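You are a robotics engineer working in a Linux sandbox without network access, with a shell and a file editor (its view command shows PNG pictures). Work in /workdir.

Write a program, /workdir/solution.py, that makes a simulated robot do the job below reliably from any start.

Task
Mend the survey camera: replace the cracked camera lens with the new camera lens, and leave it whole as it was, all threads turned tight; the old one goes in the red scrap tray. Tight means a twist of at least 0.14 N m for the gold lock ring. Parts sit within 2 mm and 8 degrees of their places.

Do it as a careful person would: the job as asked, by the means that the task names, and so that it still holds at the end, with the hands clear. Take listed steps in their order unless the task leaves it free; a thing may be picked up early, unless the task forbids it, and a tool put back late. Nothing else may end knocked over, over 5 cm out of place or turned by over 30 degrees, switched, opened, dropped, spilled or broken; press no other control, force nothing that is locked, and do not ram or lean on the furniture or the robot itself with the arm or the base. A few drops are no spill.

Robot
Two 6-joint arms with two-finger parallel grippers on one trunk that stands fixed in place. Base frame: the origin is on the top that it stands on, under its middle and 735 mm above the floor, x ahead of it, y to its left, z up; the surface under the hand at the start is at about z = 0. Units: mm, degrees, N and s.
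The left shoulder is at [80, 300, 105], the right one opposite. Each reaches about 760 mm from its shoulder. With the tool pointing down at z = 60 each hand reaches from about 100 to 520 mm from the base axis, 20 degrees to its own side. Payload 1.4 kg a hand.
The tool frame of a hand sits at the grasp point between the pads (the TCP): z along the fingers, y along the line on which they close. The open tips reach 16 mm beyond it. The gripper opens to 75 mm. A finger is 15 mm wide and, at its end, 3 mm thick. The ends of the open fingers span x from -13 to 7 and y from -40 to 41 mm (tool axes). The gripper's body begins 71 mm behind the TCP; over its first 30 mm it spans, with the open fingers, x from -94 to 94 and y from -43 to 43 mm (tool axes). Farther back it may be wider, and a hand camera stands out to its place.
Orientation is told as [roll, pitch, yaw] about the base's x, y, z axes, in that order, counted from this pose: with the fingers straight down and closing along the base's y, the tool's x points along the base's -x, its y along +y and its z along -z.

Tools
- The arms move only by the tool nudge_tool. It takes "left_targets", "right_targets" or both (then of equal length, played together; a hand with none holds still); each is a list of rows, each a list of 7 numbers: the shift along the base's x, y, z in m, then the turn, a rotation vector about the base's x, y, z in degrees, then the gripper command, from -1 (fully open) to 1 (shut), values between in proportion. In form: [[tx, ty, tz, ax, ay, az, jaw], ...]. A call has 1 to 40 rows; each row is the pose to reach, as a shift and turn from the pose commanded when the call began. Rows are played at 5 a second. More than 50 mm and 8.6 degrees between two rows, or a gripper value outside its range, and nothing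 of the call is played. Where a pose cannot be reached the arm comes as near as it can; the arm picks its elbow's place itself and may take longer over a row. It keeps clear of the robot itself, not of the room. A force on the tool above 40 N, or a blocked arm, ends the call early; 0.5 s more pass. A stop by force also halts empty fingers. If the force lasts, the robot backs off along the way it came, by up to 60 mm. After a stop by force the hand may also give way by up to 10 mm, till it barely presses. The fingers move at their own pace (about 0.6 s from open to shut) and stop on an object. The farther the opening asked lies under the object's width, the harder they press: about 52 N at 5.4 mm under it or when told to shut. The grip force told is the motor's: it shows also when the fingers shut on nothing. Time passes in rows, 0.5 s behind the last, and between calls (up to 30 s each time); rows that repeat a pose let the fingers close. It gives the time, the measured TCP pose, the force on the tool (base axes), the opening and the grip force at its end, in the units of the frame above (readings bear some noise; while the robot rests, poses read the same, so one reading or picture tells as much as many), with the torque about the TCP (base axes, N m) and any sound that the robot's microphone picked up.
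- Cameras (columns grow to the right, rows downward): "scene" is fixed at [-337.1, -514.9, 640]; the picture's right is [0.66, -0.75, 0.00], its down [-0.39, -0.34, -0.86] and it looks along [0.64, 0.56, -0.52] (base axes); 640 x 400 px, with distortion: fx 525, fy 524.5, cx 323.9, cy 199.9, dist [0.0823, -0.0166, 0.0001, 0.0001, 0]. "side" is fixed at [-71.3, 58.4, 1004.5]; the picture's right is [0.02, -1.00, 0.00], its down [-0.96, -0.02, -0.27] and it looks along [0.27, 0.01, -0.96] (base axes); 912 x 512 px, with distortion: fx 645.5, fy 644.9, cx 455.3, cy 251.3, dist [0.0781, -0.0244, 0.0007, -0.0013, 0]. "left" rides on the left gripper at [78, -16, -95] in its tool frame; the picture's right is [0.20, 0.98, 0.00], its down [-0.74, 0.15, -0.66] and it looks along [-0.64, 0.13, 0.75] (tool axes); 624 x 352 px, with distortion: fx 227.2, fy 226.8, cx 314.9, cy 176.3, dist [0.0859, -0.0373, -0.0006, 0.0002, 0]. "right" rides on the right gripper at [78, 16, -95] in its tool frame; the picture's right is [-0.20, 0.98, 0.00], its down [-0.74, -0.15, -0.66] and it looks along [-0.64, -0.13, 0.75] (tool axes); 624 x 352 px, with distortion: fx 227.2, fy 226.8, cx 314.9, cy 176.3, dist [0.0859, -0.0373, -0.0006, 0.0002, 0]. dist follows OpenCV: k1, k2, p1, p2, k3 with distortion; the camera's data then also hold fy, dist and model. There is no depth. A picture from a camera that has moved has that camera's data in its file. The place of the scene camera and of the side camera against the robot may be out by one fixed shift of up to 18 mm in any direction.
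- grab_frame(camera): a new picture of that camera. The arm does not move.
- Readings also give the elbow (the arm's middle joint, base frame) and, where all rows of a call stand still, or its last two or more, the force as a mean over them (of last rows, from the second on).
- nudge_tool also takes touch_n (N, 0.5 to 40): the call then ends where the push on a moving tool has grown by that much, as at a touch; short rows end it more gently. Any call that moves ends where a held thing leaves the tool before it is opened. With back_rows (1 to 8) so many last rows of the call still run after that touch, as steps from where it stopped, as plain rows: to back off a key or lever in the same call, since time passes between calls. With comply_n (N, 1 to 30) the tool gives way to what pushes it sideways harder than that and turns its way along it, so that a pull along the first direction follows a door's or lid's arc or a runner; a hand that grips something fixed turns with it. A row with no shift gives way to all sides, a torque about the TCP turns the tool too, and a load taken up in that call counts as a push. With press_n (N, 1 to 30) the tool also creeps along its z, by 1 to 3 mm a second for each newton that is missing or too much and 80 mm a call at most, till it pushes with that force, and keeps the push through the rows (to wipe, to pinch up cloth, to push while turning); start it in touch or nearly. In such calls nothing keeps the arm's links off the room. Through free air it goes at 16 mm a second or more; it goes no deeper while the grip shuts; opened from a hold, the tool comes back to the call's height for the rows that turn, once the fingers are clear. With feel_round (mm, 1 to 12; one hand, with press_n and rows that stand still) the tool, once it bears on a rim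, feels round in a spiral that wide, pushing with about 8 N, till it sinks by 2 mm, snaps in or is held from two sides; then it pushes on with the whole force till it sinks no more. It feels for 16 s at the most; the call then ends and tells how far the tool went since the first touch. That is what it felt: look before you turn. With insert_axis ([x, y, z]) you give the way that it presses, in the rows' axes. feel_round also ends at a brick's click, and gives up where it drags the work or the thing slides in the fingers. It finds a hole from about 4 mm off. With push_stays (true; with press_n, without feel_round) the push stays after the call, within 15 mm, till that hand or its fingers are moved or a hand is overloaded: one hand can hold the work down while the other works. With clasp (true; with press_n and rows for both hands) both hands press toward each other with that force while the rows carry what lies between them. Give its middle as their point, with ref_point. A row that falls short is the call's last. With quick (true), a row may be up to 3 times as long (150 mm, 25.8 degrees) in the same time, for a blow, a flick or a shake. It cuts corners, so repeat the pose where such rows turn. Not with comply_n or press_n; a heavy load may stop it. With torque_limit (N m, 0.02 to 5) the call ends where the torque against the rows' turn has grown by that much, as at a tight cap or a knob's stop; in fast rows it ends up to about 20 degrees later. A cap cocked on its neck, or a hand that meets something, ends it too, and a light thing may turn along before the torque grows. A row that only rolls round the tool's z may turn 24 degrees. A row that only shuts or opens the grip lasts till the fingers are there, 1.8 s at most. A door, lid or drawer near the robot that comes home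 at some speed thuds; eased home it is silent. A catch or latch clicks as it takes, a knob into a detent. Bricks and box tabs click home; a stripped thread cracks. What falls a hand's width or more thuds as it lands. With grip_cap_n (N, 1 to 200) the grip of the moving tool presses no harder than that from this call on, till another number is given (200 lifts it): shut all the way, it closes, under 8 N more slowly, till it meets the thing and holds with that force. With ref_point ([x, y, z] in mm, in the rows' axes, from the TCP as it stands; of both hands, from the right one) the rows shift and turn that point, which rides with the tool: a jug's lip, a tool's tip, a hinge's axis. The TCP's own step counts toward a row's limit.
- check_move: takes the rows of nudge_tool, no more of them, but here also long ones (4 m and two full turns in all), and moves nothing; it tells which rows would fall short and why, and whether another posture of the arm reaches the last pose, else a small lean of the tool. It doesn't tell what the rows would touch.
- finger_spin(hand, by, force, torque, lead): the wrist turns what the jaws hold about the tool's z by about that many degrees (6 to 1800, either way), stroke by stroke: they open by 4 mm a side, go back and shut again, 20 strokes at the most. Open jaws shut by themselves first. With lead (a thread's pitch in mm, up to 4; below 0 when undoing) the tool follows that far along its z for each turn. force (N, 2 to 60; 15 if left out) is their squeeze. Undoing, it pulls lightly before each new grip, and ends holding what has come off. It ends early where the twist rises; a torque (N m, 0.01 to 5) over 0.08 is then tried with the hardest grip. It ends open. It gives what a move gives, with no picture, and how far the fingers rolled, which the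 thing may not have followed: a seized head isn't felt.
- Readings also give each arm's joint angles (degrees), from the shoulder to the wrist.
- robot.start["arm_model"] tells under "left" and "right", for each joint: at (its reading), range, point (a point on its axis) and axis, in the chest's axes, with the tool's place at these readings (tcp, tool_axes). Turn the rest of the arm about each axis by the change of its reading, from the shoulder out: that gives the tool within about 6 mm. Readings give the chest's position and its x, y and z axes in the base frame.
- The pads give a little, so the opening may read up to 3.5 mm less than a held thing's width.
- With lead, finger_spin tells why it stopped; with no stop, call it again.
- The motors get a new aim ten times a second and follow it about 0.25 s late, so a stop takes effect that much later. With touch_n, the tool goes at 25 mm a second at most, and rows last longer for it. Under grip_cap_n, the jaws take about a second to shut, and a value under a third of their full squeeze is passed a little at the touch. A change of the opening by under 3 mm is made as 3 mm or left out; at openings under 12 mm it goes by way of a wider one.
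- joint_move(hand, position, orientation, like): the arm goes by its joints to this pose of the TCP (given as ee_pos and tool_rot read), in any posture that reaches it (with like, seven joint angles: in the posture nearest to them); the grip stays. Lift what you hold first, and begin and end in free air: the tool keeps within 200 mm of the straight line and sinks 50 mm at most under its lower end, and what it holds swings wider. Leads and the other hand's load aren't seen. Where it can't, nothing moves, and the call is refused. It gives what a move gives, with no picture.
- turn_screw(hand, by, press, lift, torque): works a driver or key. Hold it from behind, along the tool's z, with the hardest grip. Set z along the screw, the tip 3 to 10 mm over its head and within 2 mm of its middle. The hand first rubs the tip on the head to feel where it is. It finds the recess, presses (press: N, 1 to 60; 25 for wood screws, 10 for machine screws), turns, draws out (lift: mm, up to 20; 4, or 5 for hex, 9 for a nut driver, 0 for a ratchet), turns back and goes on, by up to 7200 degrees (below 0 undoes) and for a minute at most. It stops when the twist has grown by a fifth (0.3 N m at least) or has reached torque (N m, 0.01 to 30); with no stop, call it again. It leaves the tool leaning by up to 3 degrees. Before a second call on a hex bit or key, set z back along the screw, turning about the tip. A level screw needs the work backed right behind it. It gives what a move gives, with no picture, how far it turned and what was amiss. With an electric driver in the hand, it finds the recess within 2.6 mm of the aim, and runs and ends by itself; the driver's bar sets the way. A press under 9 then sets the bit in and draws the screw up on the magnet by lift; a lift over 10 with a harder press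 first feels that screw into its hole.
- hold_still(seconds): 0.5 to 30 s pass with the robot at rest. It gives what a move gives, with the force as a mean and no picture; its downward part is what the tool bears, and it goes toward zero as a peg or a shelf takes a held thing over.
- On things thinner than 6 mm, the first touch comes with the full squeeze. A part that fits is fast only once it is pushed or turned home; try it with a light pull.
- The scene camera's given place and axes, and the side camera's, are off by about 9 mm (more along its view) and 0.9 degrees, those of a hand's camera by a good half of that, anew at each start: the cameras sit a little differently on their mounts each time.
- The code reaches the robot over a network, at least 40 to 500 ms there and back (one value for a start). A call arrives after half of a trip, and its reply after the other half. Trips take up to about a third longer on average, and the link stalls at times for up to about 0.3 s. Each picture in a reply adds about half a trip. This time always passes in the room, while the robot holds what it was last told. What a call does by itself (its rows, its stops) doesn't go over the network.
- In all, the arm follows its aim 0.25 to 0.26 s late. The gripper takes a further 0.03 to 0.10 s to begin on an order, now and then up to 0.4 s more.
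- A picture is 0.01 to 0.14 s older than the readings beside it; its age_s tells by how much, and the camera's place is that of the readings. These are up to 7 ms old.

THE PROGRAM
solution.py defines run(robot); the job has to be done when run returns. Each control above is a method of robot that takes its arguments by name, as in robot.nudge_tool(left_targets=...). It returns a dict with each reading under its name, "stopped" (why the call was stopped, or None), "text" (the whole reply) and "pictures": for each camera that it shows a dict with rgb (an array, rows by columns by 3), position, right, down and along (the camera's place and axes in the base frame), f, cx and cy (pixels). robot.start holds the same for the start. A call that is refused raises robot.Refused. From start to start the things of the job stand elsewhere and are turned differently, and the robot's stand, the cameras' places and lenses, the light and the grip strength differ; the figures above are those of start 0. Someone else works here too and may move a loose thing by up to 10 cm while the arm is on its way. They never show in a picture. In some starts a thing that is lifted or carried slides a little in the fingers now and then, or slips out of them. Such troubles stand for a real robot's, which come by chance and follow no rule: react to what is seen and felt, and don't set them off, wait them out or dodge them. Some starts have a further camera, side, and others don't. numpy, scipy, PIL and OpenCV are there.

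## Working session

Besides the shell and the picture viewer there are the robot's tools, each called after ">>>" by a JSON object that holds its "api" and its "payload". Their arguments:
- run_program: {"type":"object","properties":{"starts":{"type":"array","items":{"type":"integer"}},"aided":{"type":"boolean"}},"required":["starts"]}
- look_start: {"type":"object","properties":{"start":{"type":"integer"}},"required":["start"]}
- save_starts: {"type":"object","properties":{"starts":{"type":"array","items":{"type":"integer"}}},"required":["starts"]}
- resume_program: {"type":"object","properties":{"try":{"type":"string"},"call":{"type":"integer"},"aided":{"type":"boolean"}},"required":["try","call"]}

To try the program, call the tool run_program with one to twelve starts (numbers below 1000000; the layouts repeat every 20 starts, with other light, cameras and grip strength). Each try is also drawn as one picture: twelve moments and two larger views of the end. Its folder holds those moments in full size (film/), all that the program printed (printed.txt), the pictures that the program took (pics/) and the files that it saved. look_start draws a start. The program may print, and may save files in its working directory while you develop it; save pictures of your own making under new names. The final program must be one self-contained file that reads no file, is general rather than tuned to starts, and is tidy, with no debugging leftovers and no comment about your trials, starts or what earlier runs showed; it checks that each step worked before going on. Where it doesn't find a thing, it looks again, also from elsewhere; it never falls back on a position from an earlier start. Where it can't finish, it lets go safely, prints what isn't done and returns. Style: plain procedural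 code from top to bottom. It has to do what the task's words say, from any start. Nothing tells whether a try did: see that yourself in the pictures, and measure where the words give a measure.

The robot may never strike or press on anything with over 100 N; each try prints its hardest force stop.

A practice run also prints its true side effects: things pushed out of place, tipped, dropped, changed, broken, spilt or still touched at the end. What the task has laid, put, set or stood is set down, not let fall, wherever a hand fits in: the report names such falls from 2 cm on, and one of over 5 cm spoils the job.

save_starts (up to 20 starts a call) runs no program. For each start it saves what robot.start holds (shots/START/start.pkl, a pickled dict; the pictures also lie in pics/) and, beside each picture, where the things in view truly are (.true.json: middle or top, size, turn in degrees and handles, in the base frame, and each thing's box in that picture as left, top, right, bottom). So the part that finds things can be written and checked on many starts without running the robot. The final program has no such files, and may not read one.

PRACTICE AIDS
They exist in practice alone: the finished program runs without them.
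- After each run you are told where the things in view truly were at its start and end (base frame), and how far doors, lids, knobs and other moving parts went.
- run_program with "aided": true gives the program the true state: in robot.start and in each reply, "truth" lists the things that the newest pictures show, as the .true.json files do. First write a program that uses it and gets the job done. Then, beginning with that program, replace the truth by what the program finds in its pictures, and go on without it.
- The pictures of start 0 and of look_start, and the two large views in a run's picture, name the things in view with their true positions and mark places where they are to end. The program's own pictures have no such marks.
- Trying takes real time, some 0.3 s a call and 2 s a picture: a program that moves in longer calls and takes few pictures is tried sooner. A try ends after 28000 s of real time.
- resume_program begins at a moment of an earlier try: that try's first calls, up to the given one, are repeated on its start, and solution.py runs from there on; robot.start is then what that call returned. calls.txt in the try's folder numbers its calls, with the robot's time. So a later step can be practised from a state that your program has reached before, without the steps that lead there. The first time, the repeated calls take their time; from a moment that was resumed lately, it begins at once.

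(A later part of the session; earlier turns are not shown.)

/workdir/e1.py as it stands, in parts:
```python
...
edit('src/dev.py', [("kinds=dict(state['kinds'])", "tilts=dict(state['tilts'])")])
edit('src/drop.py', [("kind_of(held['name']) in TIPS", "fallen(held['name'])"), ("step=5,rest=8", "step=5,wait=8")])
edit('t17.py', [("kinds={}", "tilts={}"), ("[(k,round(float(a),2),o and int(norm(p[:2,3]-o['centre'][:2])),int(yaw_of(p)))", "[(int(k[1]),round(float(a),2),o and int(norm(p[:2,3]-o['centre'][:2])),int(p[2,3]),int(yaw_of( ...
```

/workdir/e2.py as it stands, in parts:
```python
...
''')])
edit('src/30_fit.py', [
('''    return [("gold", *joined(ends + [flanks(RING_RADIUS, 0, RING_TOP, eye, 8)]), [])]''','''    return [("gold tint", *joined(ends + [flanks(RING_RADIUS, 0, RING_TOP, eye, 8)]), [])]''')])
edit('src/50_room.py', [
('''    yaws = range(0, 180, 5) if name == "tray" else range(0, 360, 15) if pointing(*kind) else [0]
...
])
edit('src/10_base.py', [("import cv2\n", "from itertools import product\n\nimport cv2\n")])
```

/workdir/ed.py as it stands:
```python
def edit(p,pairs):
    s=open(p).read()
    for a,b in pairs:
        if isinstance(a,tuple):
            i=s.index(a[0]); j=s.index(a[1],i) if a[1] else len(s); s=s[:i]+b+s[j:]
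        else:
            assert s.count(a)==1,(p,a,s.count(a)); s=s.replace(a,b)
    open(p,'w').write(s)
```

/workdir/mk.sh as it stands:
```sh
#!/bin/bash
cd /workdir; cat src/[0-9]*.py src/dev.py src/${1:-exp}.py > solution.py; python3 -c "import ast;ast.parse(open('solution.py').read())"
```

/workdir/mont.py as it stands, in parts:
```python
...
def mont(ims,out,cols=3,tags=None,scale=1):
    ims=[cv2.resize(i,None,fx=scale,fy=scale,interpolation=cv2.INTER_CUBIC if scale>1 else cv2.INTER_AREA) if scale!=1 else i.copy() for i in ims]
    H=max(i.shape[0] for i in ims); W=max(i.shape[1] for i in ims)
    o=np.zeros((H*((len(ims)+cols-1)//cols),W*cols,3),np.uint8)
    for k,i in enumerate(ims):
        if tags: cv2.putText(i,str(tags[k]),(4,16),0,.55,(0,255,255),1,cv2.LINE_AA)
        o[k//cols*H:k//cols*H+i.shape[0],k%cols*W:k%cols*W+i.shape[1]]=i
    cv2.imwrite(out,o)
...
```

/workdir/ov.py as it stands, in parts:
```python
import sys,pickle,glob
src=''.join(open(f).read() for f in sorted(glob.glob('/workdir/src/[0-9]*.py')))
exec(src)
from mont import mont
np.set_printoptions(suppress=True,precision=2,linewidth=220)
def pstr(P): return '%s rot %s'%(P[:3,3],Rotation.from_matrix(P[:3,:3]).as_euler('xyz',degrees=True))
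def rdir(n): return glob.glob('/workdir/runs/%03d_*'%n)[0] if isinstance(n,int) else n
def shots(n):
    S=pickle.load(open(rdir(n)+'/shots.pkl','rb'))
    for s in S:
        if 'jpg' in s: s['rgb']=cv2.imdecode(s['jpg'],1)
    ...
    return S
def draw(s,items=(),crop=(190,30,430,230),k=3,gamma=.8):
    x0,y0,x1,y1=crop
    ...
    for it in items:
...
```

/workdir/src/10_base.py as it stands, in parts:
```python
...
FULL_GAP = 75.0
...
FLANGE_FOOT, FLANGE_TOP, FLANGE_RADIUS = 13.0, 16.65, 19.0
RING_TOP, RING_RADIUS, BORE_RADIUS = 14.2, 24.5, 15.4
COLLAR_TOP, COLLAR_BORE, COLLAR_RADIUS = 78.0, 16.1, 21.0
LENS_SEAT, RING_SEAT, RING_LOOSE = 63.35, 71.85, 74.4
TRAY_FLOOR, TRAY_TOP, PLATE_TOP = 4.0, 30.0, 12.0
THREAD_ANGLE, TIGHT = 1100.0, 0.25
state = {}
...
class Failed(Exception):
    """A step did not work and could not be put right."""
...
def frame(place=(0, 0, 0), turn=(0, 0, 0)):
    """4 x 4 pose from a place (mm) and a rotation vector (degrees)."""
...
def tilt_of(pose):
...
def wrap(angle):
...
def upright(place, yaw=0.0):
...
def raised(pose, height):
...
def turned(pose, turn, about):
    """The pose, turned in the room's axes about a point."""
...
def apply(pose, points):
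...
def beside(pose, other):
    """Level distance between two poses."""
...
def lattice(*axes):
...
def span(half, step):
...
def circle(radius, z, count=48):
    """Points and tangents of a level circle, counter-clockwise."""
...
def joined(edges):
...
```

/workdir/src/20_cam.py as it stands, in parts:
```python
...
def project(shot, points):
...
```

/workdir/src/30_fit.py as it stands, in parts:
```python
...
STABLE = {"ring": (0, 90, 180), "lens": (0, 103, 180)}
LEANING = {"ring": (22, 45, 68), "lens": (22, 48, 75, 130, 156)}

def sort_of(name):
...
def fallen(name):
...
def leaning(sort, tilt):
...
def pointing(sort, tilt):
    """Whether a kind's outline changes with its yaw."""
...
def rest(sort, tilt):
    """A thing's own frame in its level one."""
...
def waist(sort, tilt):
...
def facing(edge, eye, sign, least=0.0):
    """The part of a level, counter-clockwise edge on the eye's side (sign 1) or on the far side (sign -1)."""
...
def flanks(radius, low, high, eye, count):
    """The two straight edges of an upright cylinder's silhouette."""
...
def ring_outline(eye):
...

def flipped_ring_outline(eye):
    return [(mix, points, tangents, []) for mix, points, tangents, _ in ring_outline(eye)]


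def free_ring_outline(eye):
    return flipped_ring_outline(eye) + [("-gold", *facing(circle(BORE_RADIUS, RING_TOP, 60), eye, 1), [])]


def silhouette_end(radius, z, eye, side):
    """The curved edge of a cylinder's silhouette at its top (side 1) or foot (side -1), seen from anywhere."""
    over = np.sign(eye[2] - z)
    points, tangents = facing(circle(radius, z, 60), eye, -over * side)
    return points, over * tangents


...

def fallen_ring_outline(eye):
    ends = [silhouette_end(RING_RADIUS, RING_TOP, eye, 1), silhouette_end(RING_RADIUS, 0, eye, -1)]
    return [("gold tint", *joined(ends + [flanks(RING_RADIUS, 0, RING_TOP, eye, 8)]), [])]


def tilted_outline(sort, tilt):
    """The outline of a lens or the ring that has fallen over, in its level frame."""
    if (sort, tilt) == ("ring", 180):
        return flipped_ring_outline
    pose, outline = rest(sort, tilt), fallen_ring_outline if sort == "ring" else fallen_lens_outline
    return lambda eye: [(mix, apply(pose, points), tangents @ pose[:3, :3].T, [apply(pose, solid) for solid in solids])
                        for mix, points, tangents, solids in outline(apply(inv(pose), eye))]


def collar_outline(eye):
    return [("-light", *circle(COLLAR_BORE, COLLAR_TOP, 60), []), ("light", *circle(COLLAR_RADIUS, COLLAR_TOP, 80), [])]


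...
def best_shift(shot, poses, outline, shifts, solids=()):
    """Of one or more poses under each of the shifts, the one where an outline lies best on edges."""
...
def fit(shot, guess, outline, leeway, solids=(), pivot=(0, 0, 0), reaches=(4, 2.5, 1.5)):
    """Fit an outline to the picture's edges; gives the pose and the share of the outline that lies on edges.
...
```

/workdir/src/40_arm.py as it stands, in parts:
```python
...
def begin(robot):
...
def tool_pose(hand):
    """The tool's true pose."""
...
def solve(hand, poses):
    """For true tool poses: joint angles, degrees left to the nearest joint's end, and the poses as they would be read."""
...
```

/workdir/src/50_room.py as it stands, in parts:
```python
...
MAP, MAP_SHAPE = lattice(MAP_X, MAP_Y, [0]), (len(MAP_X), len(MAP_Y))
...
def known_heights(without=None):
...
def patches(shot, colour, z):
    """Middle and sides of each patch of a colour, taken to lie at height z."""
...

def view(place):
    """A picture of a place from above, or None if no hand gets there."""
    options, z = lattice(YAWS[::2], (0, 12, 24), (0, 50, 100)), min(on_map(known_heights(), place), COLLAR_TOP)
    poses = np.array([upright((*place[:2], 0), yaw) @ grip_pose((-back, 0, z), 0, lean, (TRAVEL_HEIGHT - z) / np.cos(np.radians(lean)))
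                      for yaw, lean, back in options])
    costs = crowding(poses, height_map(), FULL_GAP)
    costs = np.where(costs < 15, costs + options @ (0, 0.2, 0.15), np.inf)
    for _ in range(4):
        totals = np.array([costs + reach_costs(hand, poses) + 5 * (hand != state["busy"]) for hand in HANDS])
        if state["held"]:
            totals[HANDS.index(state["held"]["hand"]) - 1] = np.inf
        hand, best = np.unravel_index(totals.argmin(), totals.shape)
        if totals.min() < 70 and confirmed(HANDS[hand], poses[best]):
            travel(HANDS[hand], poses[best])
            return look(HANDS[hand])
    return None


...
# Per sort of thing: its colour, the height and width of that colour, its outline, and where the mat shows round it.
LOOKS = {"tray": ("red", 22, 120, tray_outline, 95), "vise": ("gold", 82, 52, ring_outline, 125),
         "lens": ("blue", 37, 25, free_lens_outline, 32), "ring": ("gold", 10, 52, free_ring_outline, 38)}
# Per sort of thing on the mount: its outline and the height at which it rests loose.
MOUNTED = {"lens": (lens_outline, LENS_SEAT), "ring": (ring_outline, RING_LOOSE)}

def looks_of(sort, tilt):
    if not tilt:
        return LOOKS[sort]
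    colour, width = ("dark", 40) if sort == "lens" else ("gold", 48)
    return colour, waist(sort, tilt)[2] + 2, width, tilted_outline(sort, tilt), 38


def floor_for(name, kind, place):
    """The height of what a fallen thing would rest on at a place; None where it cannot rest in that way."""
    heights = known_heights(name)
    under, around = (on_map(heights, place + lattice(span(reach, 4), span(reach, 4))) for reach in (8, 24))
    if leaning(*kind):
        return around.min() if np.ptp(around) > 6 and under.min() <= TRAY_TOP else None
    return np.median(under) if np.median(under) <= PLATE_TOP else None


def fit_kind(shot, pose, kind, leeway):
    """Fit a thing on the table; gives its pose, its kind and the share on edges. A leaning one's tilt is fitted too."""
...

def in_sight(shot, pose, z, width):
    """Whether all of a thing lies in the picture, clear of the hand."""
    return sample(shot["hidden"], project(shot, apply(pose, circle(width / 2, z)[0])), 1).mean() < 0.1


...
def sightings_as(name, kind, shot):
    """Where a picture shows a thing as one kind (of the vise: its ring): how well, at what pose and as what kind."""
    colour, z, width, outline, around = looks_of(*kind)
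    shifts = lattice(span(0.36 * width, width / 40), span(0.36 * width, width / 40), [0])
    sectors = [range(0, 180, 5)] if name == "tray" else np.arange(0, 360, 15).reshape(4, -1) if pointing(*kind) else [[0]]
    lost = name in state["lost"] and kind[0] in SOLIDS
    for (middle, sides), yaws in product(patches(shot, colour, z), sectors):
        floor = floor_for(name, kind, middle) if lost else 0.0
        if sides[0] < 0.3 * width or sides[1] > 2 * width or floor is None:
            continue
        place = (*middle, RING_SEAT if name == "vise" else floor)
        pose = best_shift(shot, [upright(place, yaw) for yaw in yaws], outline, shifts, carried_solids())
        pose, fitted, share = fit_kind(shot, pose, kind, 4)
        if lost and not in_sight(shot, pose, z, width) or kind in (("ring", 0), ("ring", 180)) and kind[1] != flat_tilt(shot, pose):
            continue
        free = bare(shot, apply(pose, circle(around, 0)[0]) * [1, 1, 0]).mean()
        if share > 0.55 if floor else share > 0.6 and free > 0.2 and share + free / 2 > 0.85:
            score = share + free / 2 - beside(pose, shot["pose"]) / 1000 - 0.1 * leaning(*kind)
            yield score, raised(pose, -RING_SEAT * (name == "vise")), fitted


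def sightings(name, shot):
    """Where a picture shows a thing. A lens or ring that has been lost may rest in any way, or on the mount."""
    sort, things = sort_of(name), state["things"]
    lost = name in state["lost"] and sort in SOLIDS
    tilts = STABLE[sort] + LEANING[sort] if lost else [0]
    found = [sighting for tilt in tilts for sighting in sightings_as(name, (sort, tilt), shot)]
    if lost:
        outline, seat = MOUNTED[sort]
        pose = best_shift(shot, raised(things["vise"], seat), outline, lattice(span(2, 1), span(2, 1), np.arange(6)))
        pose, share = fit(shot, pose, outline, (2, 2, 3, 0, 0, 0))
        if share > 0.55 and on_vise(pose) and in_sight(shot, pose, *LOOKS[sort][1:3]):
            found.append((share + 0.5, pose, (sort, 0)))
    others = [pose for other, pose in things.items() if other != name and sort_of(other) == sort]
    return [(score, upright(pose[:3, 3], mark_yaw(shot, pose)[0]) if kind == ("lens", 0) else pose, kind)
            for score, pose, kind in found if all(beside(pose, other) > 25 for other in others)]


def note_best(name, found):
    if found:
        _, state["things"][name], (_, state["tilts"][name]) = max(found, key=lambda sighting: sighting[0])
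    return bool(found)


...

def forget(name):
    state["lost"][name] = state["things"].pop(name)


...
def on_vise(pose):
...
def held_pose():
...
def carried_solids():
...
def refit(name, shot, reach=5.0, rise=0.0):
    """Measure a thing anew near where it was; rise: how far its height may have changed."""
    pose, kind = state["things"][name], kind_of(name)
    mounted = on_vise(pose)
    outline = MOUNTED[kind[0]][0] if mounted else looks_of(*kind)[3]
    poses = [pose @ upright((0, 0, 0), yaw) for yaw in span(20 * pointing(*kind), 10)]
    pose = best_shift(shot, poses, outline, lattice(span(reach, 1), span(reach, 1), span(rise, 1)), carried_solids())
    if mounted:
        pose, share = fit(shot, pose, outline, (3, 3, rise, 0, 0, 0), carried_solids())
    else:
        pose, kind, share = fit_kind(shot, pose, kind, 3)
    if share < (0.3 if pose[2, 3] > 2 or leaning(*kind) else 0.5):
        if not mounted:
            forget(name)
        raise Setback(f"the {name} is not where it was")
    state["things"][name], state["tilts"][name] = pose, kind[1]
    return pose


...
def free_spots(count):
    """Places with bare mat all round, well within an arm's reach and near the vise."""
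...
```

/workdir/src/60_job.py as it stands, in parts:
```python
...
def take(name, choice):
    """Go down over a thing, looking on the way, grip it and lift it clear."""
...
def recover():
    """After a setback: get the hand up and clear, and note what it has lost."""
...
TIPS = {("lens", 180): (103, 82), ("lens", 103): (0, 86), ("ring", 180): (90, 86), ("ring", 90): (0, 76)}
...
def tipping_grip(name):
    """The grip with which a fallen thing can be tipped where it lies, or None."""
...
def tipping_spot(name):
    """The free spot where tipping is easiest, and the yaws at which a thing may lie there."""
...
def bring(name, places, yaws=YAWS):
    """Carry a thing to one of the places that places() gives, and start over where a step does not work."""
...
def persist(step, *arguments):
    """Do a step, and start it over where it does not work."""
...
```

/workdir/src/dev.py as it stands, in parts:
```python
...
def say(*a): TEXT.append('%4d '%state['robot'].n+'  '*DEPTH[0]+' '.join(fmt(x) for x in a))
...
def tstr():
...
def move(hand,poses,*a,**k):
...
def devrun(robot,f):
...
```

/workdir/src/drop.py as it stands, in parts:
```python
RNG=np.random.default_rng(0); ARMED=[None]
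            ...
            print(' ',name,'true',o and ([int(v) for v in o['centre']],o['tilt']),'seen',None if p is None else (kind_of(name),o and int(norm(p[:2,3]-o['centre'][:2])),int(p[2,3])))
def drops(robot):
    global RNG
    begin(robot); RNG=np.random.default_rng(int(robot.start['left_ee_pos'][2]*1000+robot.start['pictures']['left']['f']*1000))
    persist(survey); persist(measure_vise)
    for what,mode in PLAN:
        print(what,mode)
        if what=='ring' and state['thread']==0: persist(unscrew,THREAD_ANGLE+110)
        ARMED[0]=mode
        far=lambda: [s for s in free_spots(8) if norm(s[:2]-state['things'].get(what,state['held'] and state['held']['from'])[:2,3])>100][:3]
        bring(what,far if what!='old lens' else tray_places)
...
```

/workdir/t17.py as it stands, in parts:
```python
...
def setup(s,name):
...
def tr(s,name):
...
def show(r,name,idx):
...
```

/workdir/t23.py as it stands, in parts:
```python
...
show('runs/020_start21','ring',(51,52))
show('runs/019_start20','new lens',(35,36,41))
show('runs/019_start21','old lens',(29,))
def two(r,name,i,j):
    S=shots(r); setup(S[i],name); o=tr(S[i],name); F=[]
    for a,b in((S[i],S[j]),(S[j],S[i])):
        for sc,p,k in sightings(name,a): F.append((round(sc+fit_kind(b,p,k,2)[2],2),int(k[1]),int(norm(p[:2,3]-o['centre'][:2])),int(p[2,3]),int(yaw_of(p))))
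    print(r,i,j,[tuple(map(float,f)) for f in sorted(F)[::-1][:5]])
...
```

```bash
cd /workdir && cat > e3.py <<'EOF'
from ed import edit
edit('src/30_fit.py', [
("silhouette_end(RING_RADIUS, RING_TOP, eye, 1), silhouette_end(RING_RADIUS, 0, eye, -1)]","silhouette_end(RING_RADIUS - 0.5, z, eye, side) for z, side in ((RING_TOP, 1), (0, -1))]"),])
edit('t23.py',[("fit_kind(b,p,k,2)[2]","fit(b,p,looks_of(*k)[3],(1,1,1,0,0,0),reaches=(2,1.5))[1]"),("show('runs/019_start20','new lens',(35,36,41))\n",""),("show('runs/019_start21','old lens',(29,))\n","")])
EOF
python3 e3.py; python3 t23.py
```

```text
020_start20 53 (26, 227) [(25, 1.02, 1, 0, 0), (25, 1.0, 1, 0, 0), (86, 0.67, 3, -5, 165)] 2.4s
020_start20 54 (26, 258) [(24, 0.92, 4, -3, 0), (24, 0.88, 4, -3, 0), (28, 0.72, 5, -4, -2)] 2.3s
020_start20 59 (26, 254) [(25, 0.85, 1, -1, 0), (25, 0.85, 1, -1, 0), (26, 0.79, 1, 0, 0)] 2.8s
020_start21 51 (161, 251) [(22, 0.8, 6, 7, -167), (34, 0.79, 7, -10, -167), (90, 0.73, 6, 0, -88), (31, 0.72, 3, -10, 79)] 2.5s
020_start21 52 (161, 249) [(53, 0.9, 0, -4, 172), (69, 0.86, 6, 0, 150), (58, 0.77, 7, 4, 130), (35, 0.74, 2, 0, -176)] 2.1s
runs/020_start20 53 59 [(1.92, 25.0, 1.0, 0.0, 0.0), (1.91, 25.0, 1.0, 0.0, 0.0), (1.81, 25.0, 1.0, -1.0, 0.0), (1.81, 25.0, 1.0, -1.0, 0.0), (1.75, 26.0, 1.0, 0.0, 0.0)]
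runs/020_start21 51 52 [(1.52, 53.0, 0.0, -4.0, 172.0), (1.46, 34.0, 7.0, -10.0, -167.0), (1.26, 35.0, 2.0, 0.0, -176.0), (1.26, 9.0, 1.0, 1.0, -87.0), (1.23, 28.0, 4.0, -10.0, 111.0)]
```

```bash
cd /workdir && cat > e4.py <<'EOF'
from ed import edit
edit('src/10_base.py', [("RING_TOP, RING_RADIUS, BORE_RADIUS = 14.2, 24.5, 15.4","RING_TOP, RING_RADIUS, BORE_FOOT, BORE_RADIUS = 14.2, 24.5, 8.15, 15.4")])
edit('src/30_fit.py', [
(("def flipped_ring_outline","def silhouette_end"),'''def free_ring_outline(eye):
    bore = facing(circle(BORE_RADIUS, RING_TOP, 60), eye, 1)
    return [(mix, points, tangents, []) for mix, points, tangents, _ in ring_outline(eye)] + [("-gold", *bore, [])]


'''),
(("def fallen_ring_outline","def tilted_outline"),'''def fallen_ring_outline(eye):
    """The ring's silhouette, and the edge of what can be seen through it."""
    ends = [silhouette_end(RING_RADIUS - 0.5, z, eye, side) for z, side in ((RING_TOP, 1), (0, -1))]
    openings = ((BORE_RADIUS, RING_TOP), (BORE_RADIUS, BORE_FOOT), (COLLAR_RADIUS, 0))
    points, tangents = joined([circle(radius, z, 60) for radius, z in openings])
    slopes = (points - eye)[:, :2] / ((points - eye)[:, 2:] + 1e-9)
    clear = np.all([norm(points[:, :2] + slopes * (z - points[:, 2:]), axis=1) < radius + 0.01 for radius, z in openings], axis=0)
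    return [("gold tint", *joined(ends + [flanks(RING_RADIUS, 0, RING_TOP, eye, 8)]), []),
            ("-gold tint", points[clear], np.sign(eye[2]) * tangents[clear], [])]


'''),
('''    if (sort, tilt) == ("ring", 180):
        return flipped_ring_outline
''',''),
('"ring": (22, 45, 68)','"ring": (22, 45, 68, 112, 135, 158)'),
])
EOF
python3 e4.py; echo "show('runs/018_start15','ring',range(23,26))" >> t23.py;  python3 t23.py
```

```text
020_start20 53 (26, 227) [(23, 0.9, 2, 0, 2), (25, 0.88, 1, 0, 0), (154, 0.68, 1, 0, -179)] 4.5s
020_start20 54 (26, 258) [(23, 0.84, 6, -5, 2), (24, 0.78, 5, -4, 0), (28, 0.72, 5, -4, -2), (151, 0.72, 5, -4, 177)] 4.6s
020_start20 59 (26, 254) [(26, 0.72, 1, 0, 0), (26, 0.71, 1, 0, 0), (26, 0.7, 1, 0, 0), (154, 0.6, 1, -1, -179)] 5.4s
020_start21 51 (161, 251) [(159, 0.76, 3, -5, -15), (158, 0.76, 2, -4, -12), (158, 0.76, 3, -5, -13), (67, 0.69, 0, -12, 96)] 4.8s
020_start21 52 (161, 249) [(151, 0.82, 8, -16, -32), (150, 0.79, 1, -8, -27), (130, 0.74, 1, -13, -53), (162, 0.71, 8, -13, -55)] 4.0s
runs/020_start20 53 59 [(1.63, 25.0, 1.0, 0.0, 0.0), (1.61, 23.0, 2.0, 0.0, 2.0), (1.53, 26.0, 1.0, 0.0, 0.0), (1.53, 26.0, 1.0, 0.0, 0.0), (1.52, 26.0, 1.0, 0.0, 0.0)]
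runs/020_start21 51 52 [(1.41, 150.0, 1.0, -8.0, -27.0), (1.3, 158.0, 3.0, -5.0, -13.0), (1.29, 159.0, 3.0, -5.0, -15.0), (1.27, 158.0, 2.0, -4.0, -12.0), (1.22, 151.0, 8.0, -16.0, -32.0)]
018_start15 23 (180, 231) [] 2.0s
018_start15 24 (180, 166) [] 1.1s
018_start15 25 (180, 140) [] 1.9s
```

```bash
cd /workdir && cat > t25.py <<'EOF'
from t17 import *
ims=[];tags=[]
def add(r,name,i,kind,yaw):
    s=shots(r)[i]; setup(s,name); o=tr(s,name); p=upright((*o['centre'][:2],0),yaw); ol=looks_of(*kind)[3]
    p=best_shift(s,p,ol,lattice(span(5,.5),span(5,.5),[0])); p,k,sh=fit_kind(s,p,kind,3)
    u=np.clip(project(s,np.array(o['centre'],float)).astype(int),50,[574,302]); ims.append(draw(s,[(p,looks_of(*k)[3])],crop=(u[0]-50,u[1]-50,u[0]+50,u[1]+50),k=4)); tags.append('%d t%d z%.1f %.2f'%(i,k[1],p[2,3],sh))
for i in(23,24,25): add('runs/018_start15','ring',i,('ring',180),0)
for i in(53,59): add('runs/020_start20','ring',i,('ring',26),0)
for i in(51,52): add('runs/020_start21','ring',i,('ring',161),0)
mont(ims,'v/a.png',4,tags)
EOF
python3 t25.py
```

```text
(no output)
```

View /workdir/v/a.png

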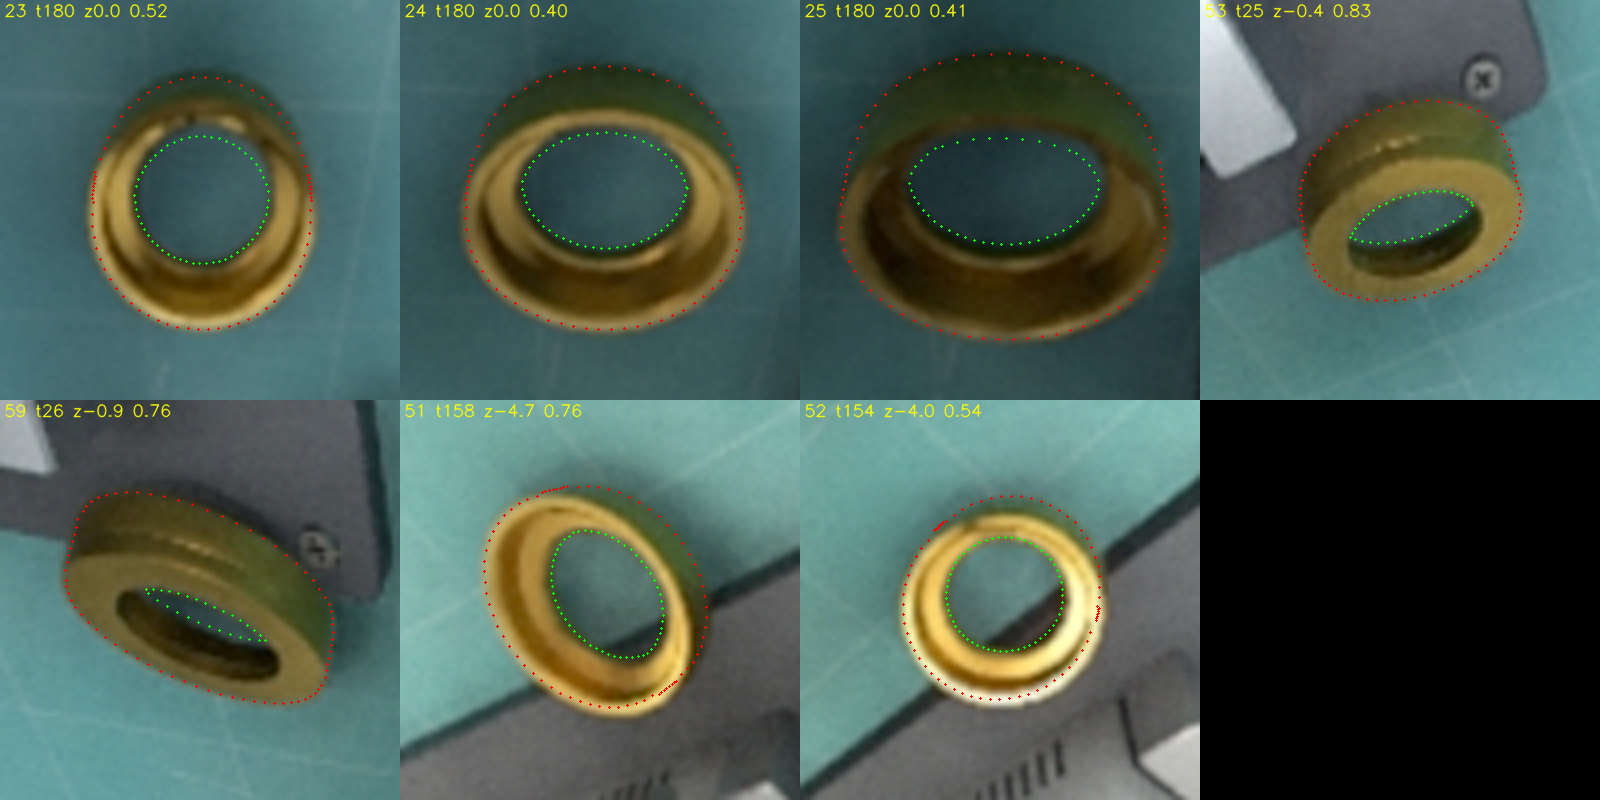

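```bash
cd /workdir && cat > t26.py <<'EOF'
from t17 import *
D=[]
for r,idx,kind in(('runs/018_start15',(23,24,25),('ring',180)),('runs/020_start20',(53,54,59),('ring',26)),('runs/020_start21',(51,52),('ring',161))):
    S=shots(r); D+=[(S[i],kind) for i in idx]
def mk(foot,rb,r0,r1,zt,zb):
    def f(eye):
        ends = [silhouette_end(r1, zt, eye, 1), silhouette_end(r0, zb, eye, -1)]
        openings = ((rb, RING_TOP), (rb, foot), (COLLAR_RADIUS, 0))
        points, tangents = joined([circle(radius, z, 60) for radius, z in openings])
        slopes = (points - eye)[:, :2] / ((points - eye)[:, 2:] + 1e-9)
        clear = np.all([norm(points[:, :2] + slopes * (z - points[:, 2:]), axis=1) < radius + 0.01 for radius, z in openings], axis=0)
        return [("gold tint", *joined(ends + [flanks(RING_RADIUS, 0, RING_TOP, eye, 8)]), []),("-gold tint", points[clear], np.sign(eye[2]) * tangents[clear], [])]
    return f
for par in [(f,rb,r,r,14.2,0) for f in(10,11,12) for rb in(15.2,15.6) for r in(24.0,24.4)]:
    fallen_ring_outline=mk(*par); import t17, ov; ov.fallen_ring_outline=fallen_ring_outline
    out=[]
    for s,kind in D:
        setup(s,'ring'); o=tr(s,'ring'); p=upright((*o['centre'][:2],0),0)
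        p=best_shift(s,p,looks_of(*kind)[3],lattice(span(5,.5),span(5,.5),[0])); p,k,sh=fit_kind(s,p,kind,3); out.append((sh,k[1],p[2,3]))
    out=np.array(out); print(par[:3],out[:,0].mean().round(2),out[:,0],out[3:,1].round(),out[3:,2].round())
EOF
python3 t26.py
```

```text
(10, 15.2, 24.0) 0.64 [0.53 0.4  0.42 0.84 0.8  0.78 0.78 0.54] [ 25.  24.  26. 158. 154.] [-1. -4. -1. -6. -2.]
(10, 15.2, 24.4) 0.72 [0.6  0.72 0.54 0.85 0.78 0.78 0.81 0.66] [ 25.  25.  27. 158. 156.] [-3. -5. -3. -9. -6.]
(10, 15.6, 24.0) 0.67 [0.58 0.61 0.47 0.83 0.8  0.74 0.77 0.55] [ 26.  24.  27. 158. 157.] [-0. -5. -1. -7. -5.]
(10, 15.6, 24.4) 0.75 [0.75 0.81 0.6  0.84 0.78 0.75 0.82 0.64] [ 26.  25.  27. 158. 158.] [-3. -5. -3. -9. -3.]
(11, 15.2, 24.0) 0.64 [0.53 0.49 0.42 0.84 0.8  0.78 0.77 0.52] [ 25.  24.  26. 158. 154.] [-1. -4. -1. -7. -2.]
(11, 15.2, 24.4) 0.73 [0.63 0.72 0.56 0.85 0.78 0.78 0.79 0.71] [ 25.  25.  27. 158. 157.] [-3. -5. -3. -9. -4.]
(11, 15.6, 24.0) 0.67 [0.57 0.6  0.47 0.83 0.8  0.74 0.73 0.61] [ 26.  24.  27. 158. 158.] [-0. -5. -1. -8. -5.]
(11, 15.6, 24.4) 0.75 [0.78 0.8  0.63 0.84 0.78 0.75 0.82 0.64] [ 26.  25.  27. 158. 158.] [-3. -5. -3. -9. -2.]
(12, 15.2, 24.0) 0.68 [0.55 0.59 0.43 0.84 0.8  0.78 0.73 0.71] [ 25.  24.  26. 158. 157.] [-1. -4. -1. -8. -4.]
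(12, 15.2, 24.4) 0.75 [0.72 0.76 0.58 0.85 0.78 0.78 0.8  0.71] [ 25.  25.  27. 158. 157.] [-3. -5. -3. -9. -4.]
(12, 15.6, 24.0) 0.68 [0.63 0.59 0.49 0.83 0.8  0.74 0.73 0.64] [ 26.  24.  27. 158. 159.] [-0. -5. -1. -8. -1.]
(12, 15.6, 24.4) 0.74 [0.8  0.8  0.63 0.84 0.78 0.75 0.75 0.59] [ 26.  25.  27. 158. 156.] [-3. -5. -3. -9. -1.]
```

```bash
cd /workdir && cat > e5.py <<'EOF'
from ed import edit
edit('src/10_base.py', [("14.2, 24.5, 8.15, 15.4","14.2, 24.5, 11.5, 15.4")])
edit('src/30_fit.py', [("silhouette_end(RING_RADIUS - 0.5, z, eye, side)","silhouette_end(RING_RADIUS, z, eye, side)"),
("((BORE_RADIUS, RING_TOP), (BORE_RADIUS, BORE_FOOT), (COLLAR_RADIUS, 0))","((BORE_RADIUS + 0.2, RING_TOP), (BORE_RADIUS + 0.2, BORE_FOOT), (COLLAR_RADIUS, 0))")])
edit('src/50_room.py', [
(("def floor_for","def in_sight"),'''def floors_for(name, kind, place):
    """The heights on which a lost thing may rest in a certain way at a place: mat, tray's floor or vise's plate."""
    heights = known_heights(name).ravel()
    under, around = (heights[norm(MAP[:, :2] - place, axis=1) < reach] for reach in (10, 26))
    if not len(under) or under.min() > TRAY_TOP or leaning(*kind) and np.ptp(around) < 6:
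        return []
    return [floor for floor in np.unique(around if leaning(*kind) else under) if floor <= PLATE_TOP]


def fit_kind(shot, pose, kind, leeway):
    """Fit a thing on the table; gives its pose, its kind and the share on edges. A leaning one's tilt is fitted too."""
    if not leaning(*kind):
        pose, share = fit(shot, pose, looks_of(*kind)[3], (leeway, leeway, 0, 0, 0, 8 * pointing(*kind)), carried_solids())
        return pose, kind, share
    for _ in range(2):
        fitted, share = fit(shot, pose, looks_of(*kind)[3], (leeway, leeway, 1, 0, 8, 8), carried_solids(), waist(*kind))
        own = fitted @ rest(*kind)
        pose = upright((*apply(fitted, waist(*kind))[:2], pose[2, 3]), np.degrees(np.arctan2(own[1, 2], own[0, 2])))
        kind = kind[0], tilt_of(own)
    return pose, kind, share


'''),
(("    for (middle, sides), yaws in product","        pose = best_shift(shot, [upright(place, yaw) for yaw in yaws]"),'''    middles = [middle for middle, sides in patches(shot, colour, z) if sides[0] > 0.3 * width and sides[1] < 2 * width]
    places = [(*middle, floor) for middle in middles
              for floor in (floors_for(name, kind, middle) if lost else [RING_SEAT if name == "vise" else 0])]
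    for place, yaws in product(places, sectors):
'''),
("        if share > 0.55 if floor else share","        if share > 0.55 if lost and place[2] else share"),
])
EOF
python3 e5.py; python3 t23.py
```

```text
020_start20 53 (26, 227) [(23, 0.89, 3, 0, 2), (23, 0.88, 3, 0, 2), (153, 0.7, 2, 0, -179)] 6.1s
020_start20 54 (26, 258) [(26, 0.7, 2, 0, 0), (26, 0.68, 2, 0, -1), (153, 0.66, 2, 0, 178), (153, 0.63, 2, 0, 178)] 6.1s
020_start20 59 (26, 254) [(27, 0.72, 2, 0, 0), (27, 0.7, 2, 0, -1), (153, 0.59, 2, 0, 179)] 6.0s
020_start21 51 (161, 251) [(141, 0.67, 2, 0, -77), (160, 0.67, 1, 0, -2), (164, 0.67, 5, 12, 8), (160, 0.66, 1, 0, -2)] 6.1s
020_start21 52 (161, 249) [(54, 0.75, 4, 0, 161), (55, 0.73, 5, 0, 161), (53, 0.73, 4, 0, 161), (55, 0.72, 5, 0, 161)] 6.1s
runs/020_start20 53 59 [(1.54, 27.0, 2.0, 0.0, 0.0), (1.52, 23.0, 3.0, 0.0, 2.0), (1.5, 27.0, 2.0, 0.0, -1.0), (1.5, 23.0, 3.0, 0.0, 2.0), (1.3, 153.0, 2.0, 0.0, -179.0)]
runs/020_start21 51 52 [(1.22, 160.0, 1.0, 0.0, -2.0), (1.21, 166.0, 4.0, 12.0, 52.0), (1.21, 160.0, 1.0, 0.0, -2.0), (1.2, 161.0, 1.0, 0.0, -3.0), (1.19, 141.0, 2.0, 0.0, -77.0)]
018_start15 23 (180, 231) [(180, 1.19, 2, 0, 0)] 0.9s
018_start15 24 (180, 166) [(180, 1.12, 1, 0, 0)] 0.6s
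018_start15 25 (180, 140) [(180, 0.81, 1, 0, 0)] 0.6s
```

```bash
cd /workdir && cat > e6.py <<'EOF'
from ed import edit
edit('src/30_fit.py', [(("def tilted_outline","def collar_outline"),'''def moved(outline, pose):
    """The outline of a thing that stands at a pose in another frame."""
    return lambda eye: [(mix, apply(pose, points), tangents @ pose[:3, :3].T, [apply(pose, solid) for solid in solids])
                        for mix, points, tangents, solids in outline(apply(inv(pose), eye))]


''')])
edit('src/50_room.py', [
('''def view(place):
    """A picture of a place from above, or None if no hand gets there."""
''','''def view(place, other=None):
    """A picture of a place from above, from another side than the other picture; None if no hand gets there."""
'''),
('''    for _ in range(4):
        totals =''','''    if other:
        side = np.degrees(np.arctan2(*(place[:2] - other["pose"][:2, 3])[::-1]))
        costs += 0.3 * np.maximum(80 - np.abs(wrap(options[:, 0] - side)), 0)
    for _ in range(4):
        totals ='''),
('''LOOKS = {"tray": ("red", 22, 120, tray_outline, 95), "vise": ("gold", 82, 52, ring_outline, 125),
         "lens": ("blue", 37, 25, free_lens_outline, 32), "ring": ("gold", 10, 52, free_ring_outline, 38)}''',
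'''LOOKS = {"tray": ("red", 22, 120, tray_outline, 95),
         "vise": ("gold", 82, 52, moved(ring_outline, frame((0, 0, RING_SEAT))), 125),
         "lens": ("blue", 37, 25, free_lens_outline, 32),
         "ring": ("gold", 10, 52, free_ring_outline, 38)}'''),
(('    colour, width = ("dark", 40)','def floors_for'),'''    colour, width, outline = ("dark", 40, fallen_lens_outline) if sort == "lens" else ("gold", 48, fallen_ring_outline)
    return colour, waist(sort, tilt)[2] + 2, width, moved(outline, rest(sort, tilt)), 38


def outline_at(pose, kind):
    return MOUNTED[kind[0]][0] if pose[2, 3] > TRAY_TOP else looks_of(*kind)[3]


'''),
('''    places = [(*middle, floor) for middle in middles
              for floor in (floors_for(name, kind, middle) if lost else [RING_SEAT if name == "vise" else 0])]
''','''    places = [(*middle, floor) for middle in middles for floor in (floors_for(name, kind, middle) if lost else [0])]
'''),
(('        if share > 0.55 if lost and place[2]','def sightings(name'),'''        if share > 0.55 if place[2] else share > 0.6 and free > 0.2 and share + free / 2 > 0.85:
            yield share + free / 2 - beside(pose, shot["pose"]) / 1000 - 0.1 * leaning(*kind), pose, fitted


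'''),
("Where a picture shows a thing as one kind (of the vise: its ring): how well","Where a picture shows a thing as one kind: how well"),
(("def note_best","def forget"),'''def best_of(found):
    return max(found, key=lambda sighting: sighting[0])


def note_best(name, found):
    if found:
        _, state["things"][name], (_, state["tilts"][name]) = best_of(found)
    return bool(found)


def borne_out(found, shot):
    """The sightings that another picture bears out, each with the share of its outline there added to its score."""
    shares = [fit(shot, pose, outline_at(pose, kind), (1.5, 1.5, 1, 0, 0, 0), carried_solids(), reaches=(3, 1.5))[1]
              for _, pose, kind in found]
    return [(score + share, pose, kind) for (score, pose, kind), share in zip(found, shares) if share > 0.3]


def find(name):
    """Look for a thing at one place after the other, from where it last was, and check it from a second side."""
    if name in state["things"]:
        return
    last = state["lost"].get(name, frame((300, 0, 0)))[:2, 3]
    places = np.vstack([last + lattice(span(110, 110), span(130, 130)), lattice((90, 240, 390, 540), span(480, 160))])
    for place in places[np.argsort(norm(places - last, axis=1))]:
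        first = view(place)
        found = sightings(name, first) if first else []
        second = view(best_of(found)[1][:2, 3], first) if found else None
        if second:
            found = borne_out(found, second) + borne_out(sightings(name, second), first)
        if note_best(name, found):
            return
    raise Failed(f"the {name} was not found")


'''),
('''    mounted = on_vise(pose)
    outline = MOUNTED[kind[0]][0] if mounted else looks_of(*kind)[3]
''','''    mounted, outline = on_vise(pose), outline_at(pose, kind)
'''),
("(0.3 if pose[2, 3] > 2 or leaning(*kind) else 0.5)","(0.3 if pose[2, 3] > 2 or fallen(name) else 0.5)"),
])
EOF
python3 e6.py; python3 t23.py | tail -3; ./mk.sh exp; cat runs/018_start15/calls.txt | head -3; grep -n "EXC\|find ring" runs/018_start15/log.txt | head -4 | cut -c1-150;  grep -n "EXC\|find " runs/019_start20/log.txt | head -8 | cut -c1-150
```

```text
018_start15 23 (180, 231) [(180, 1.19, 2, 0, 0)] 1.0s
018_start15 24 (180, 166) [(180, 1.12, 1, 0, 0)] 0.7s
018_start15 25 (180, 140) [(180, 0.81, 1, 0, 0)] 0.7s
1 2.6 s nudge_tool
2 3.0 s grab_frame
3 6.1 s nudge_tool
128: 109   find ring
156: 130     EXC put Setback('stopped in row 6 (right hand): the held thing left the tool; the commanded pose is now the measured one')
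159: 131   find ring
295: 224     EXC take Setback('the new lens is turned another way')
16:  14   find vise
17:  14   find tray
22:  14   find new lens
140: 121   find ring
191: 156   find old lens
192: 156   find tray
216: 174   find tray
247: 192   find new lens
```

>>> {"api": "run_program", "payload": {"starts": [15,20,21,8], "aided": true}}

```text
start 15: the program ran to its end; ended at 829 s after 442 calls; force stops 0; side effects: none; picture: runs/021_start15/film.png
truly, at the start (base frame, mm): new camera lens middle [106.0, 19.0, 20.0], turned 42.0 degrees; gold lock ring middle [230.0, 0.0, 79.0], turned -90.0 degrees; cracked camera lens middle [230.0, 0.0, 83.0], turned -90.0 degrees; optic scrap top [200.0, -235.0, 4.0], turned -94.0 degrees; red scrap tray middle [200.0, -235.0, 15.0], turned -94.0 degrees; red motor arm middle [570.0, -320.0, 25.0], turned 170.0 degrees; black cell carrier middle [470.0, -520.0, 49.0], turned -100.0 degrees; leaflet middle [472.0, -34.0, 133.0], turned -96.0 degrees
truly, at the end (base frame, mm): new camera lens middle [230.0, 0.0, 83.0], turned -91.0 degrees; gold lock ring middle [230.0, 0.0, 79.0], turned 89.0 degrees; cracked camera lens middle [207.0, -214.0, 24.0], turned -19.0 degrees; optic scrap top [200.0, -235.0, 4.0], turned -94.0 degrees; red scrap tray middle [200.0, -235.0, 15.0], turned -94.0 degrees; black cell carrier middle [470.0, -520.0, 49.0], turned -100.0 degrees; red motor arm middle [570.0, -320.0, 25.0], turned 170.0 degrees
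cpu 28 thread 4 setbacks ["the new lens is turned another way')", "the ring is not where it was') share "]

start 20: the program ran to its end; ended at 660 s after 373 calls; force stops 0; side effects: none; picture: runs/021_start20/film.png
truly, at the start (base frame, mm): new camera lens middle [150.0, 25.0, 20.0], turned 8.0 degrees; gold lock ring middle [230.0, 100.0, 79.0], turned -90.0 degrees; cracked camera lens middle [230.0, 100.0, 83.0], turned -90.0 degrees; optic scrap top [200.0, -135.0, 4.0], turned -94.0 degrees; black cell carrier middle [470.0, -420.0, 49.0], turned -100.0 degrees; leaflet middle [512.0, 142.0, 133.0], turned -90.0 degrees; red motor arm middle [570.0, -220.0, 25.0], turned 170.0 degrees; red scrap tray middle [200.0, -135.0, 15.0], turned -94.0 degrees
truly, at the end (base frame, mm): new camera lens middle [230.0, 100.0, 83.0], turned -92.0 degrees; gold lock ring middle [230.0, 100.0, 79.0], turned 174.0 degrees; cracked camera lens middle [194.0, -111.0, 24.0], turned 150.0 degrees; optic scrap top [200.0, -135.0, 4.0], turned -94.0 degrees; black cell carrier middle [470.0, -420.0, 49.0], turned -100.0 degrees; red scrap tray middle [200.0, -135.0, 15.0], turned -94.0 degrees; leaflet middle [512.0, 142.0, 133.0], turned -90.0 degrees; red motor arm middle [570.0, -220.0, 25.0], turned 170.0 degrees
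cpu 17 thread 5 setbacks []

start 21: the program ran to its end; ended at 638 s after 382 calls; force stops 0; side effects: none; picture: runs/021_start21/film.png
truly, at the start (base frame, mm): new camera lens middle [236.0, 198.0, 20.0], turned -1.0 degrees; gold lock ring middle [280.0, 50.0, 79.0], turned -90.0 degrees; cracked camera lens middle [280.0, 50.0, 83.0], turned -90.0 degrees; optic scrap top [250.0, -185.0, 4.0], turned -94.0 degrees; leaflet middle [490.0, 147.0, 133.0], turned -87.0 degrees; red scrap tray middle [250.0, -185.0, 15.0], turned -94.0 degrees; red motor arm middle [620.0, -270.0, 25.0], turned 170.0 degrees; black cell carrier middle [520.0, -470.0, 49.0], turned -100.0 degrees
truly, at the end (base frame, mm): new camera lens middle [280.0, 50.0, 83.0], turned -90.0 degrees; gold lock ring middle [280.0, 50.0, 79.0], turned -174.0 degrees; cracked camera lens middle [260.0, -164.0, 24.0], turned -109.0 degrees; optic scrap top [250.0, -185.0, 4.0], turned -94.0 degrees; red scrap tray middle [250.0, -185.0, 15.0], turned -94.0 degrees; black cell carrier middle [520.0, -470.0, 49.0], turned -100.0 degrees; leaflet middle [490.0, 147.0, 133.0], turned -87.0 degrees; red motor arm middle [620.0, -270.0, 25.0], turned 170.0 degrees
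cpu 19 thread 11 setbacks ["the ring is not where it was') share "]

start 8: the program ran to its end; ended at 676 s after 405 calls; force stops 0; side effects: none; picture: runs/021_start8/film.png
truly, at the start (base frame, mm): new camera lens middle [269.0, 199.0, 20.0], turned 62.0 degrees; gold lock ring middle [380.0, 0.0, 79.0], turned -90.0 degrees; cracked camera lens middle [380.0, 0.0, 83.0], turned -90.0 degrees; optic scrap top [350.0, -235.0, 4.0], turned -94.0 degrees; red scrap tray middle [350.0, -235.0, 15.0], turned -94.0 degrees; leaflet middle [555.0, 46.0, 133.0], turned -97.0 degrees; red motor arm middle [720.0, -320.0, 25.0], turned 170.0 degrees; black cell carrier middle [620.0, -520.0, 49.0], turned -100.0 degrees
truly, at the end (base frame, mm): new camera lens middle [380.0, 0.0, 83.0], turned -90.0 degrees; gold lock ring middle [380.0, 0.0, 79.0], turned -85.0 degrees; cracked camera lens middle [336.0, -258.0, 24.0], turned -119.0 degrees; optic scrap top [350.0, -235.0, 4.0], turned -94.0 degrees; red scrap tray middle [350.0, -235.0, 15.0], turned -94.0 degrees; black cell carrier middle [620.0, -520.0, 49.0], turned -100.0 degrees
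cpu 17 thread 11 setbacks []
```

```bash
cd /workdir && for r in 15 21; do grep -v "\.move" runs/021_start$r/log.txt | grep -B3 -A12 "EXC refit" | cut -c1-210 | head -17; done
```

```text
 290     look 53 right sure <[ 317.  -361.4  139.5] y-0.1 t0.9> jump (1.27, 0.21) F [ 4.2 -0.8  1.4] gap 67.7 gold[319, -359, 7] y43 t0 crack[207, -214, 24] y-19 t0 new[230, 0, 83] y-90 t0
 290     refit ring shot 12 0 -> <[ 318.8 -360.3    0. ] y-90.0 t0.0> share 0.83
 292     look 54 right sure <[ 316.6 -361.9   57.1] y0.1 t0.5> jump (1.44, 0.33) F [0.3 0.2 1.5] gap 67.7 gold[304, -432, 7] y42 t0 crack[207, -214, 24] y-19 t0 new[230, 0, 83] y-90 t0
 292     EXC refit Setback('the ring is not where it was') share 0.00
 292   recover
 297     slide right <[ 317.2 -362.4   75.3] y-0.0 t0.7> 7 20 -> True
 297   find ring
 297     view [ 318.77 -360.28]
 300       look 55 right sure <[ 287.2 -346.   140.6] y-19.1 t11.4> jump (2.15, 0.39) F [ 3.3 -1.2  1.5] gap 74.7 gold[304, -432, 7] y42 t0 crack[207, -214, 24] y-19 t0 new[230, 0, 83] y-90 t0
 300      -> shot
 300     view [ 302.88 -433.07] shot
 303       look 56 right sure <[ 276.5 -444.8  140. ] y18.9 t12.5> jump (0.66, 0.20) F [-2.3  2.6 -0.6] gap 74.7 gold[304, -432, 7] y42 t0 crack[207, -214, 24] y-19 t0 new[230, 0, 83] y-90 t0
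 303      -> shot
 303     note_best ring ((2.15, <[ 302.9 -433.1    0. ] y-0.0 t0.0>, (ring, 0)), (2.26, <[ 302.9 -433.4    0. ] y-0.0 t0.0>, (ring, 0))) -> True
 303   tipping_grip ring -> None
 303   plan_carry ring ([229.48  -1.09  74.4 ]) array36 -> ((right, 0, 0), <[229.5  -1.1  74.4] y60.0 t0.0>, True)
 225     look 36 left sure <[296.3 397.8 142.2] y20.1 t7.9> jump (0.50, 0.18) F [-1.7 -0.7 -1.2] gap 67.9 gold[300, 400, 7] y-114 t0 crack[260, -164, 24] y-109 t0 new[280, 50, 83] y-91 t0
 225     refit ring shot 12 0 -> <[299.8 399.    0. ] y110.0 t0.0> share 0.91
 227     look 37 left sure <[300.9 398.7  54.7] y20.0 t7.9> jump (0.97, 0.26) F [-1.1  0.8  1.8] gap 67.9 gold[367, 441, 7] y-113 t0 crack[260, -164, 24] y-109 t0 new[280, 50, 83] y-91 t0
 227     EXC refit Setback('the ring is not where it was') share 0.00
 227   recover
 231     slide left <[301.2 398.7  73.8] y20.0 t8.1> 7 20 -> True
 231   find ring
 231     view [299.82 398.96]
 234       look 38 left sure <[269.5 387.5 139.1] y20.4 t11.1> jump (1.05, 0.13) F [2.6 1.5 0.8] gap 74.9 gold[375, 446, 7] y-113 t0 crack[260, -164, 24] y-109 t0 new[280, 50, 83] y-91 t0
 234      -> shot
 234     view [375.34 444.67] shot
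 238       look 39 left sure <[376.7 443.5 143.1] y139.0 t0.3> jump (2.42, 0.39) F [0.6 1.2 1. ] gap 74.9 gold[375, 446, 7] y-113 t0 crack[260, -164, 24] y-109 t0 new[280, 50, 83] y-91 t0
 238      -> shot
 238     note_best ring ((1.91, <[375.3 444.7   0. ] y-0.0 t0.0>, (ring, 0)), (2.15, <[376. 445.   0.] y-0.0 t0.0>, (ring, 0)), (1.33, <[372.4 448.1   0. ] y-0.0 t0.0>, (ring, 180))) -> True
 238   tipping_grip ring -> None
 238   plan_carry ring ([280.46  49.62  74.4 ]) array36 -> ((left, 8, 10), <[280.5  49.6  74.4] y-60.0 t0.0>, True)
```

```bash
cd /workdir && cat > e7.py <<'EOF'
from ed import edit
edit('src/drop.py', [(("def drops",None),'''def fling(name,angle,height):
    k=(sort_of(name),0); TIPS[k]=(90,86)
    try: spots,_=tipping_spot(name)
    finally: del TIPS[k]
    bring(name,lambda:spots)
    TIPS[k]=(90,86)
    try: choice=tipping_grip(name)
    finally: del TIPS[k]
    take(name,choice); hand=choice[0]; t=tool_pose(hand); t=raised(t,height-t[2,3])
    P=[turned(t,-a*upright((0,0,0),choice[2])[:3,1],t[:3,3]) for a in np.arange(0,angle+1,6)]
    ok=solve(hand,P)[1]>2; n=len(P) if ok.all() else ok.argmin()
    move(hand,P[:n]); at=held_pose(); state[hand]['gap']=FULL_GAP
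    move(hand,[tool_pose(hand)],wait=8); say('DROP',at,6*(n-1)); print('  flung',6*(n-1))
    recover()
def drops(robot):
    global RNG
    begin(robot); RNG=np.random.default_rng(int(robot.start['left_ee_pos'][2]*1000+robot.start['pictures']['left']['f']*1000))
    persist(survey); persist(measure_vise)
    for what,mode in PLAN:
        print(what,mode)
        if what=='ring' and state['thread']==0: persist(unscrew,THREAD_ANGLE+110)
        if isinstance(mode,tuple): fling(what,*mode)
        else: ARMED[0]=mode
        far=lambda: [s for s in free_spots(8) if norm(s[:2]-state['things'].get(what,state['held'] and state['held']['from'])[:2,3])>100][:3]
        bring(what,far if what!='old lens' else tray_places)
        print('  end',tstr())
def run(robot): devrun(robot,drops)
PLAN=[('new lens',(84,45)),('ring',(126,75)),('new lens',(126,80))]
''')])
EOF
python3 e7.py; ./mk.sh drop
```

```text
(no output)
```

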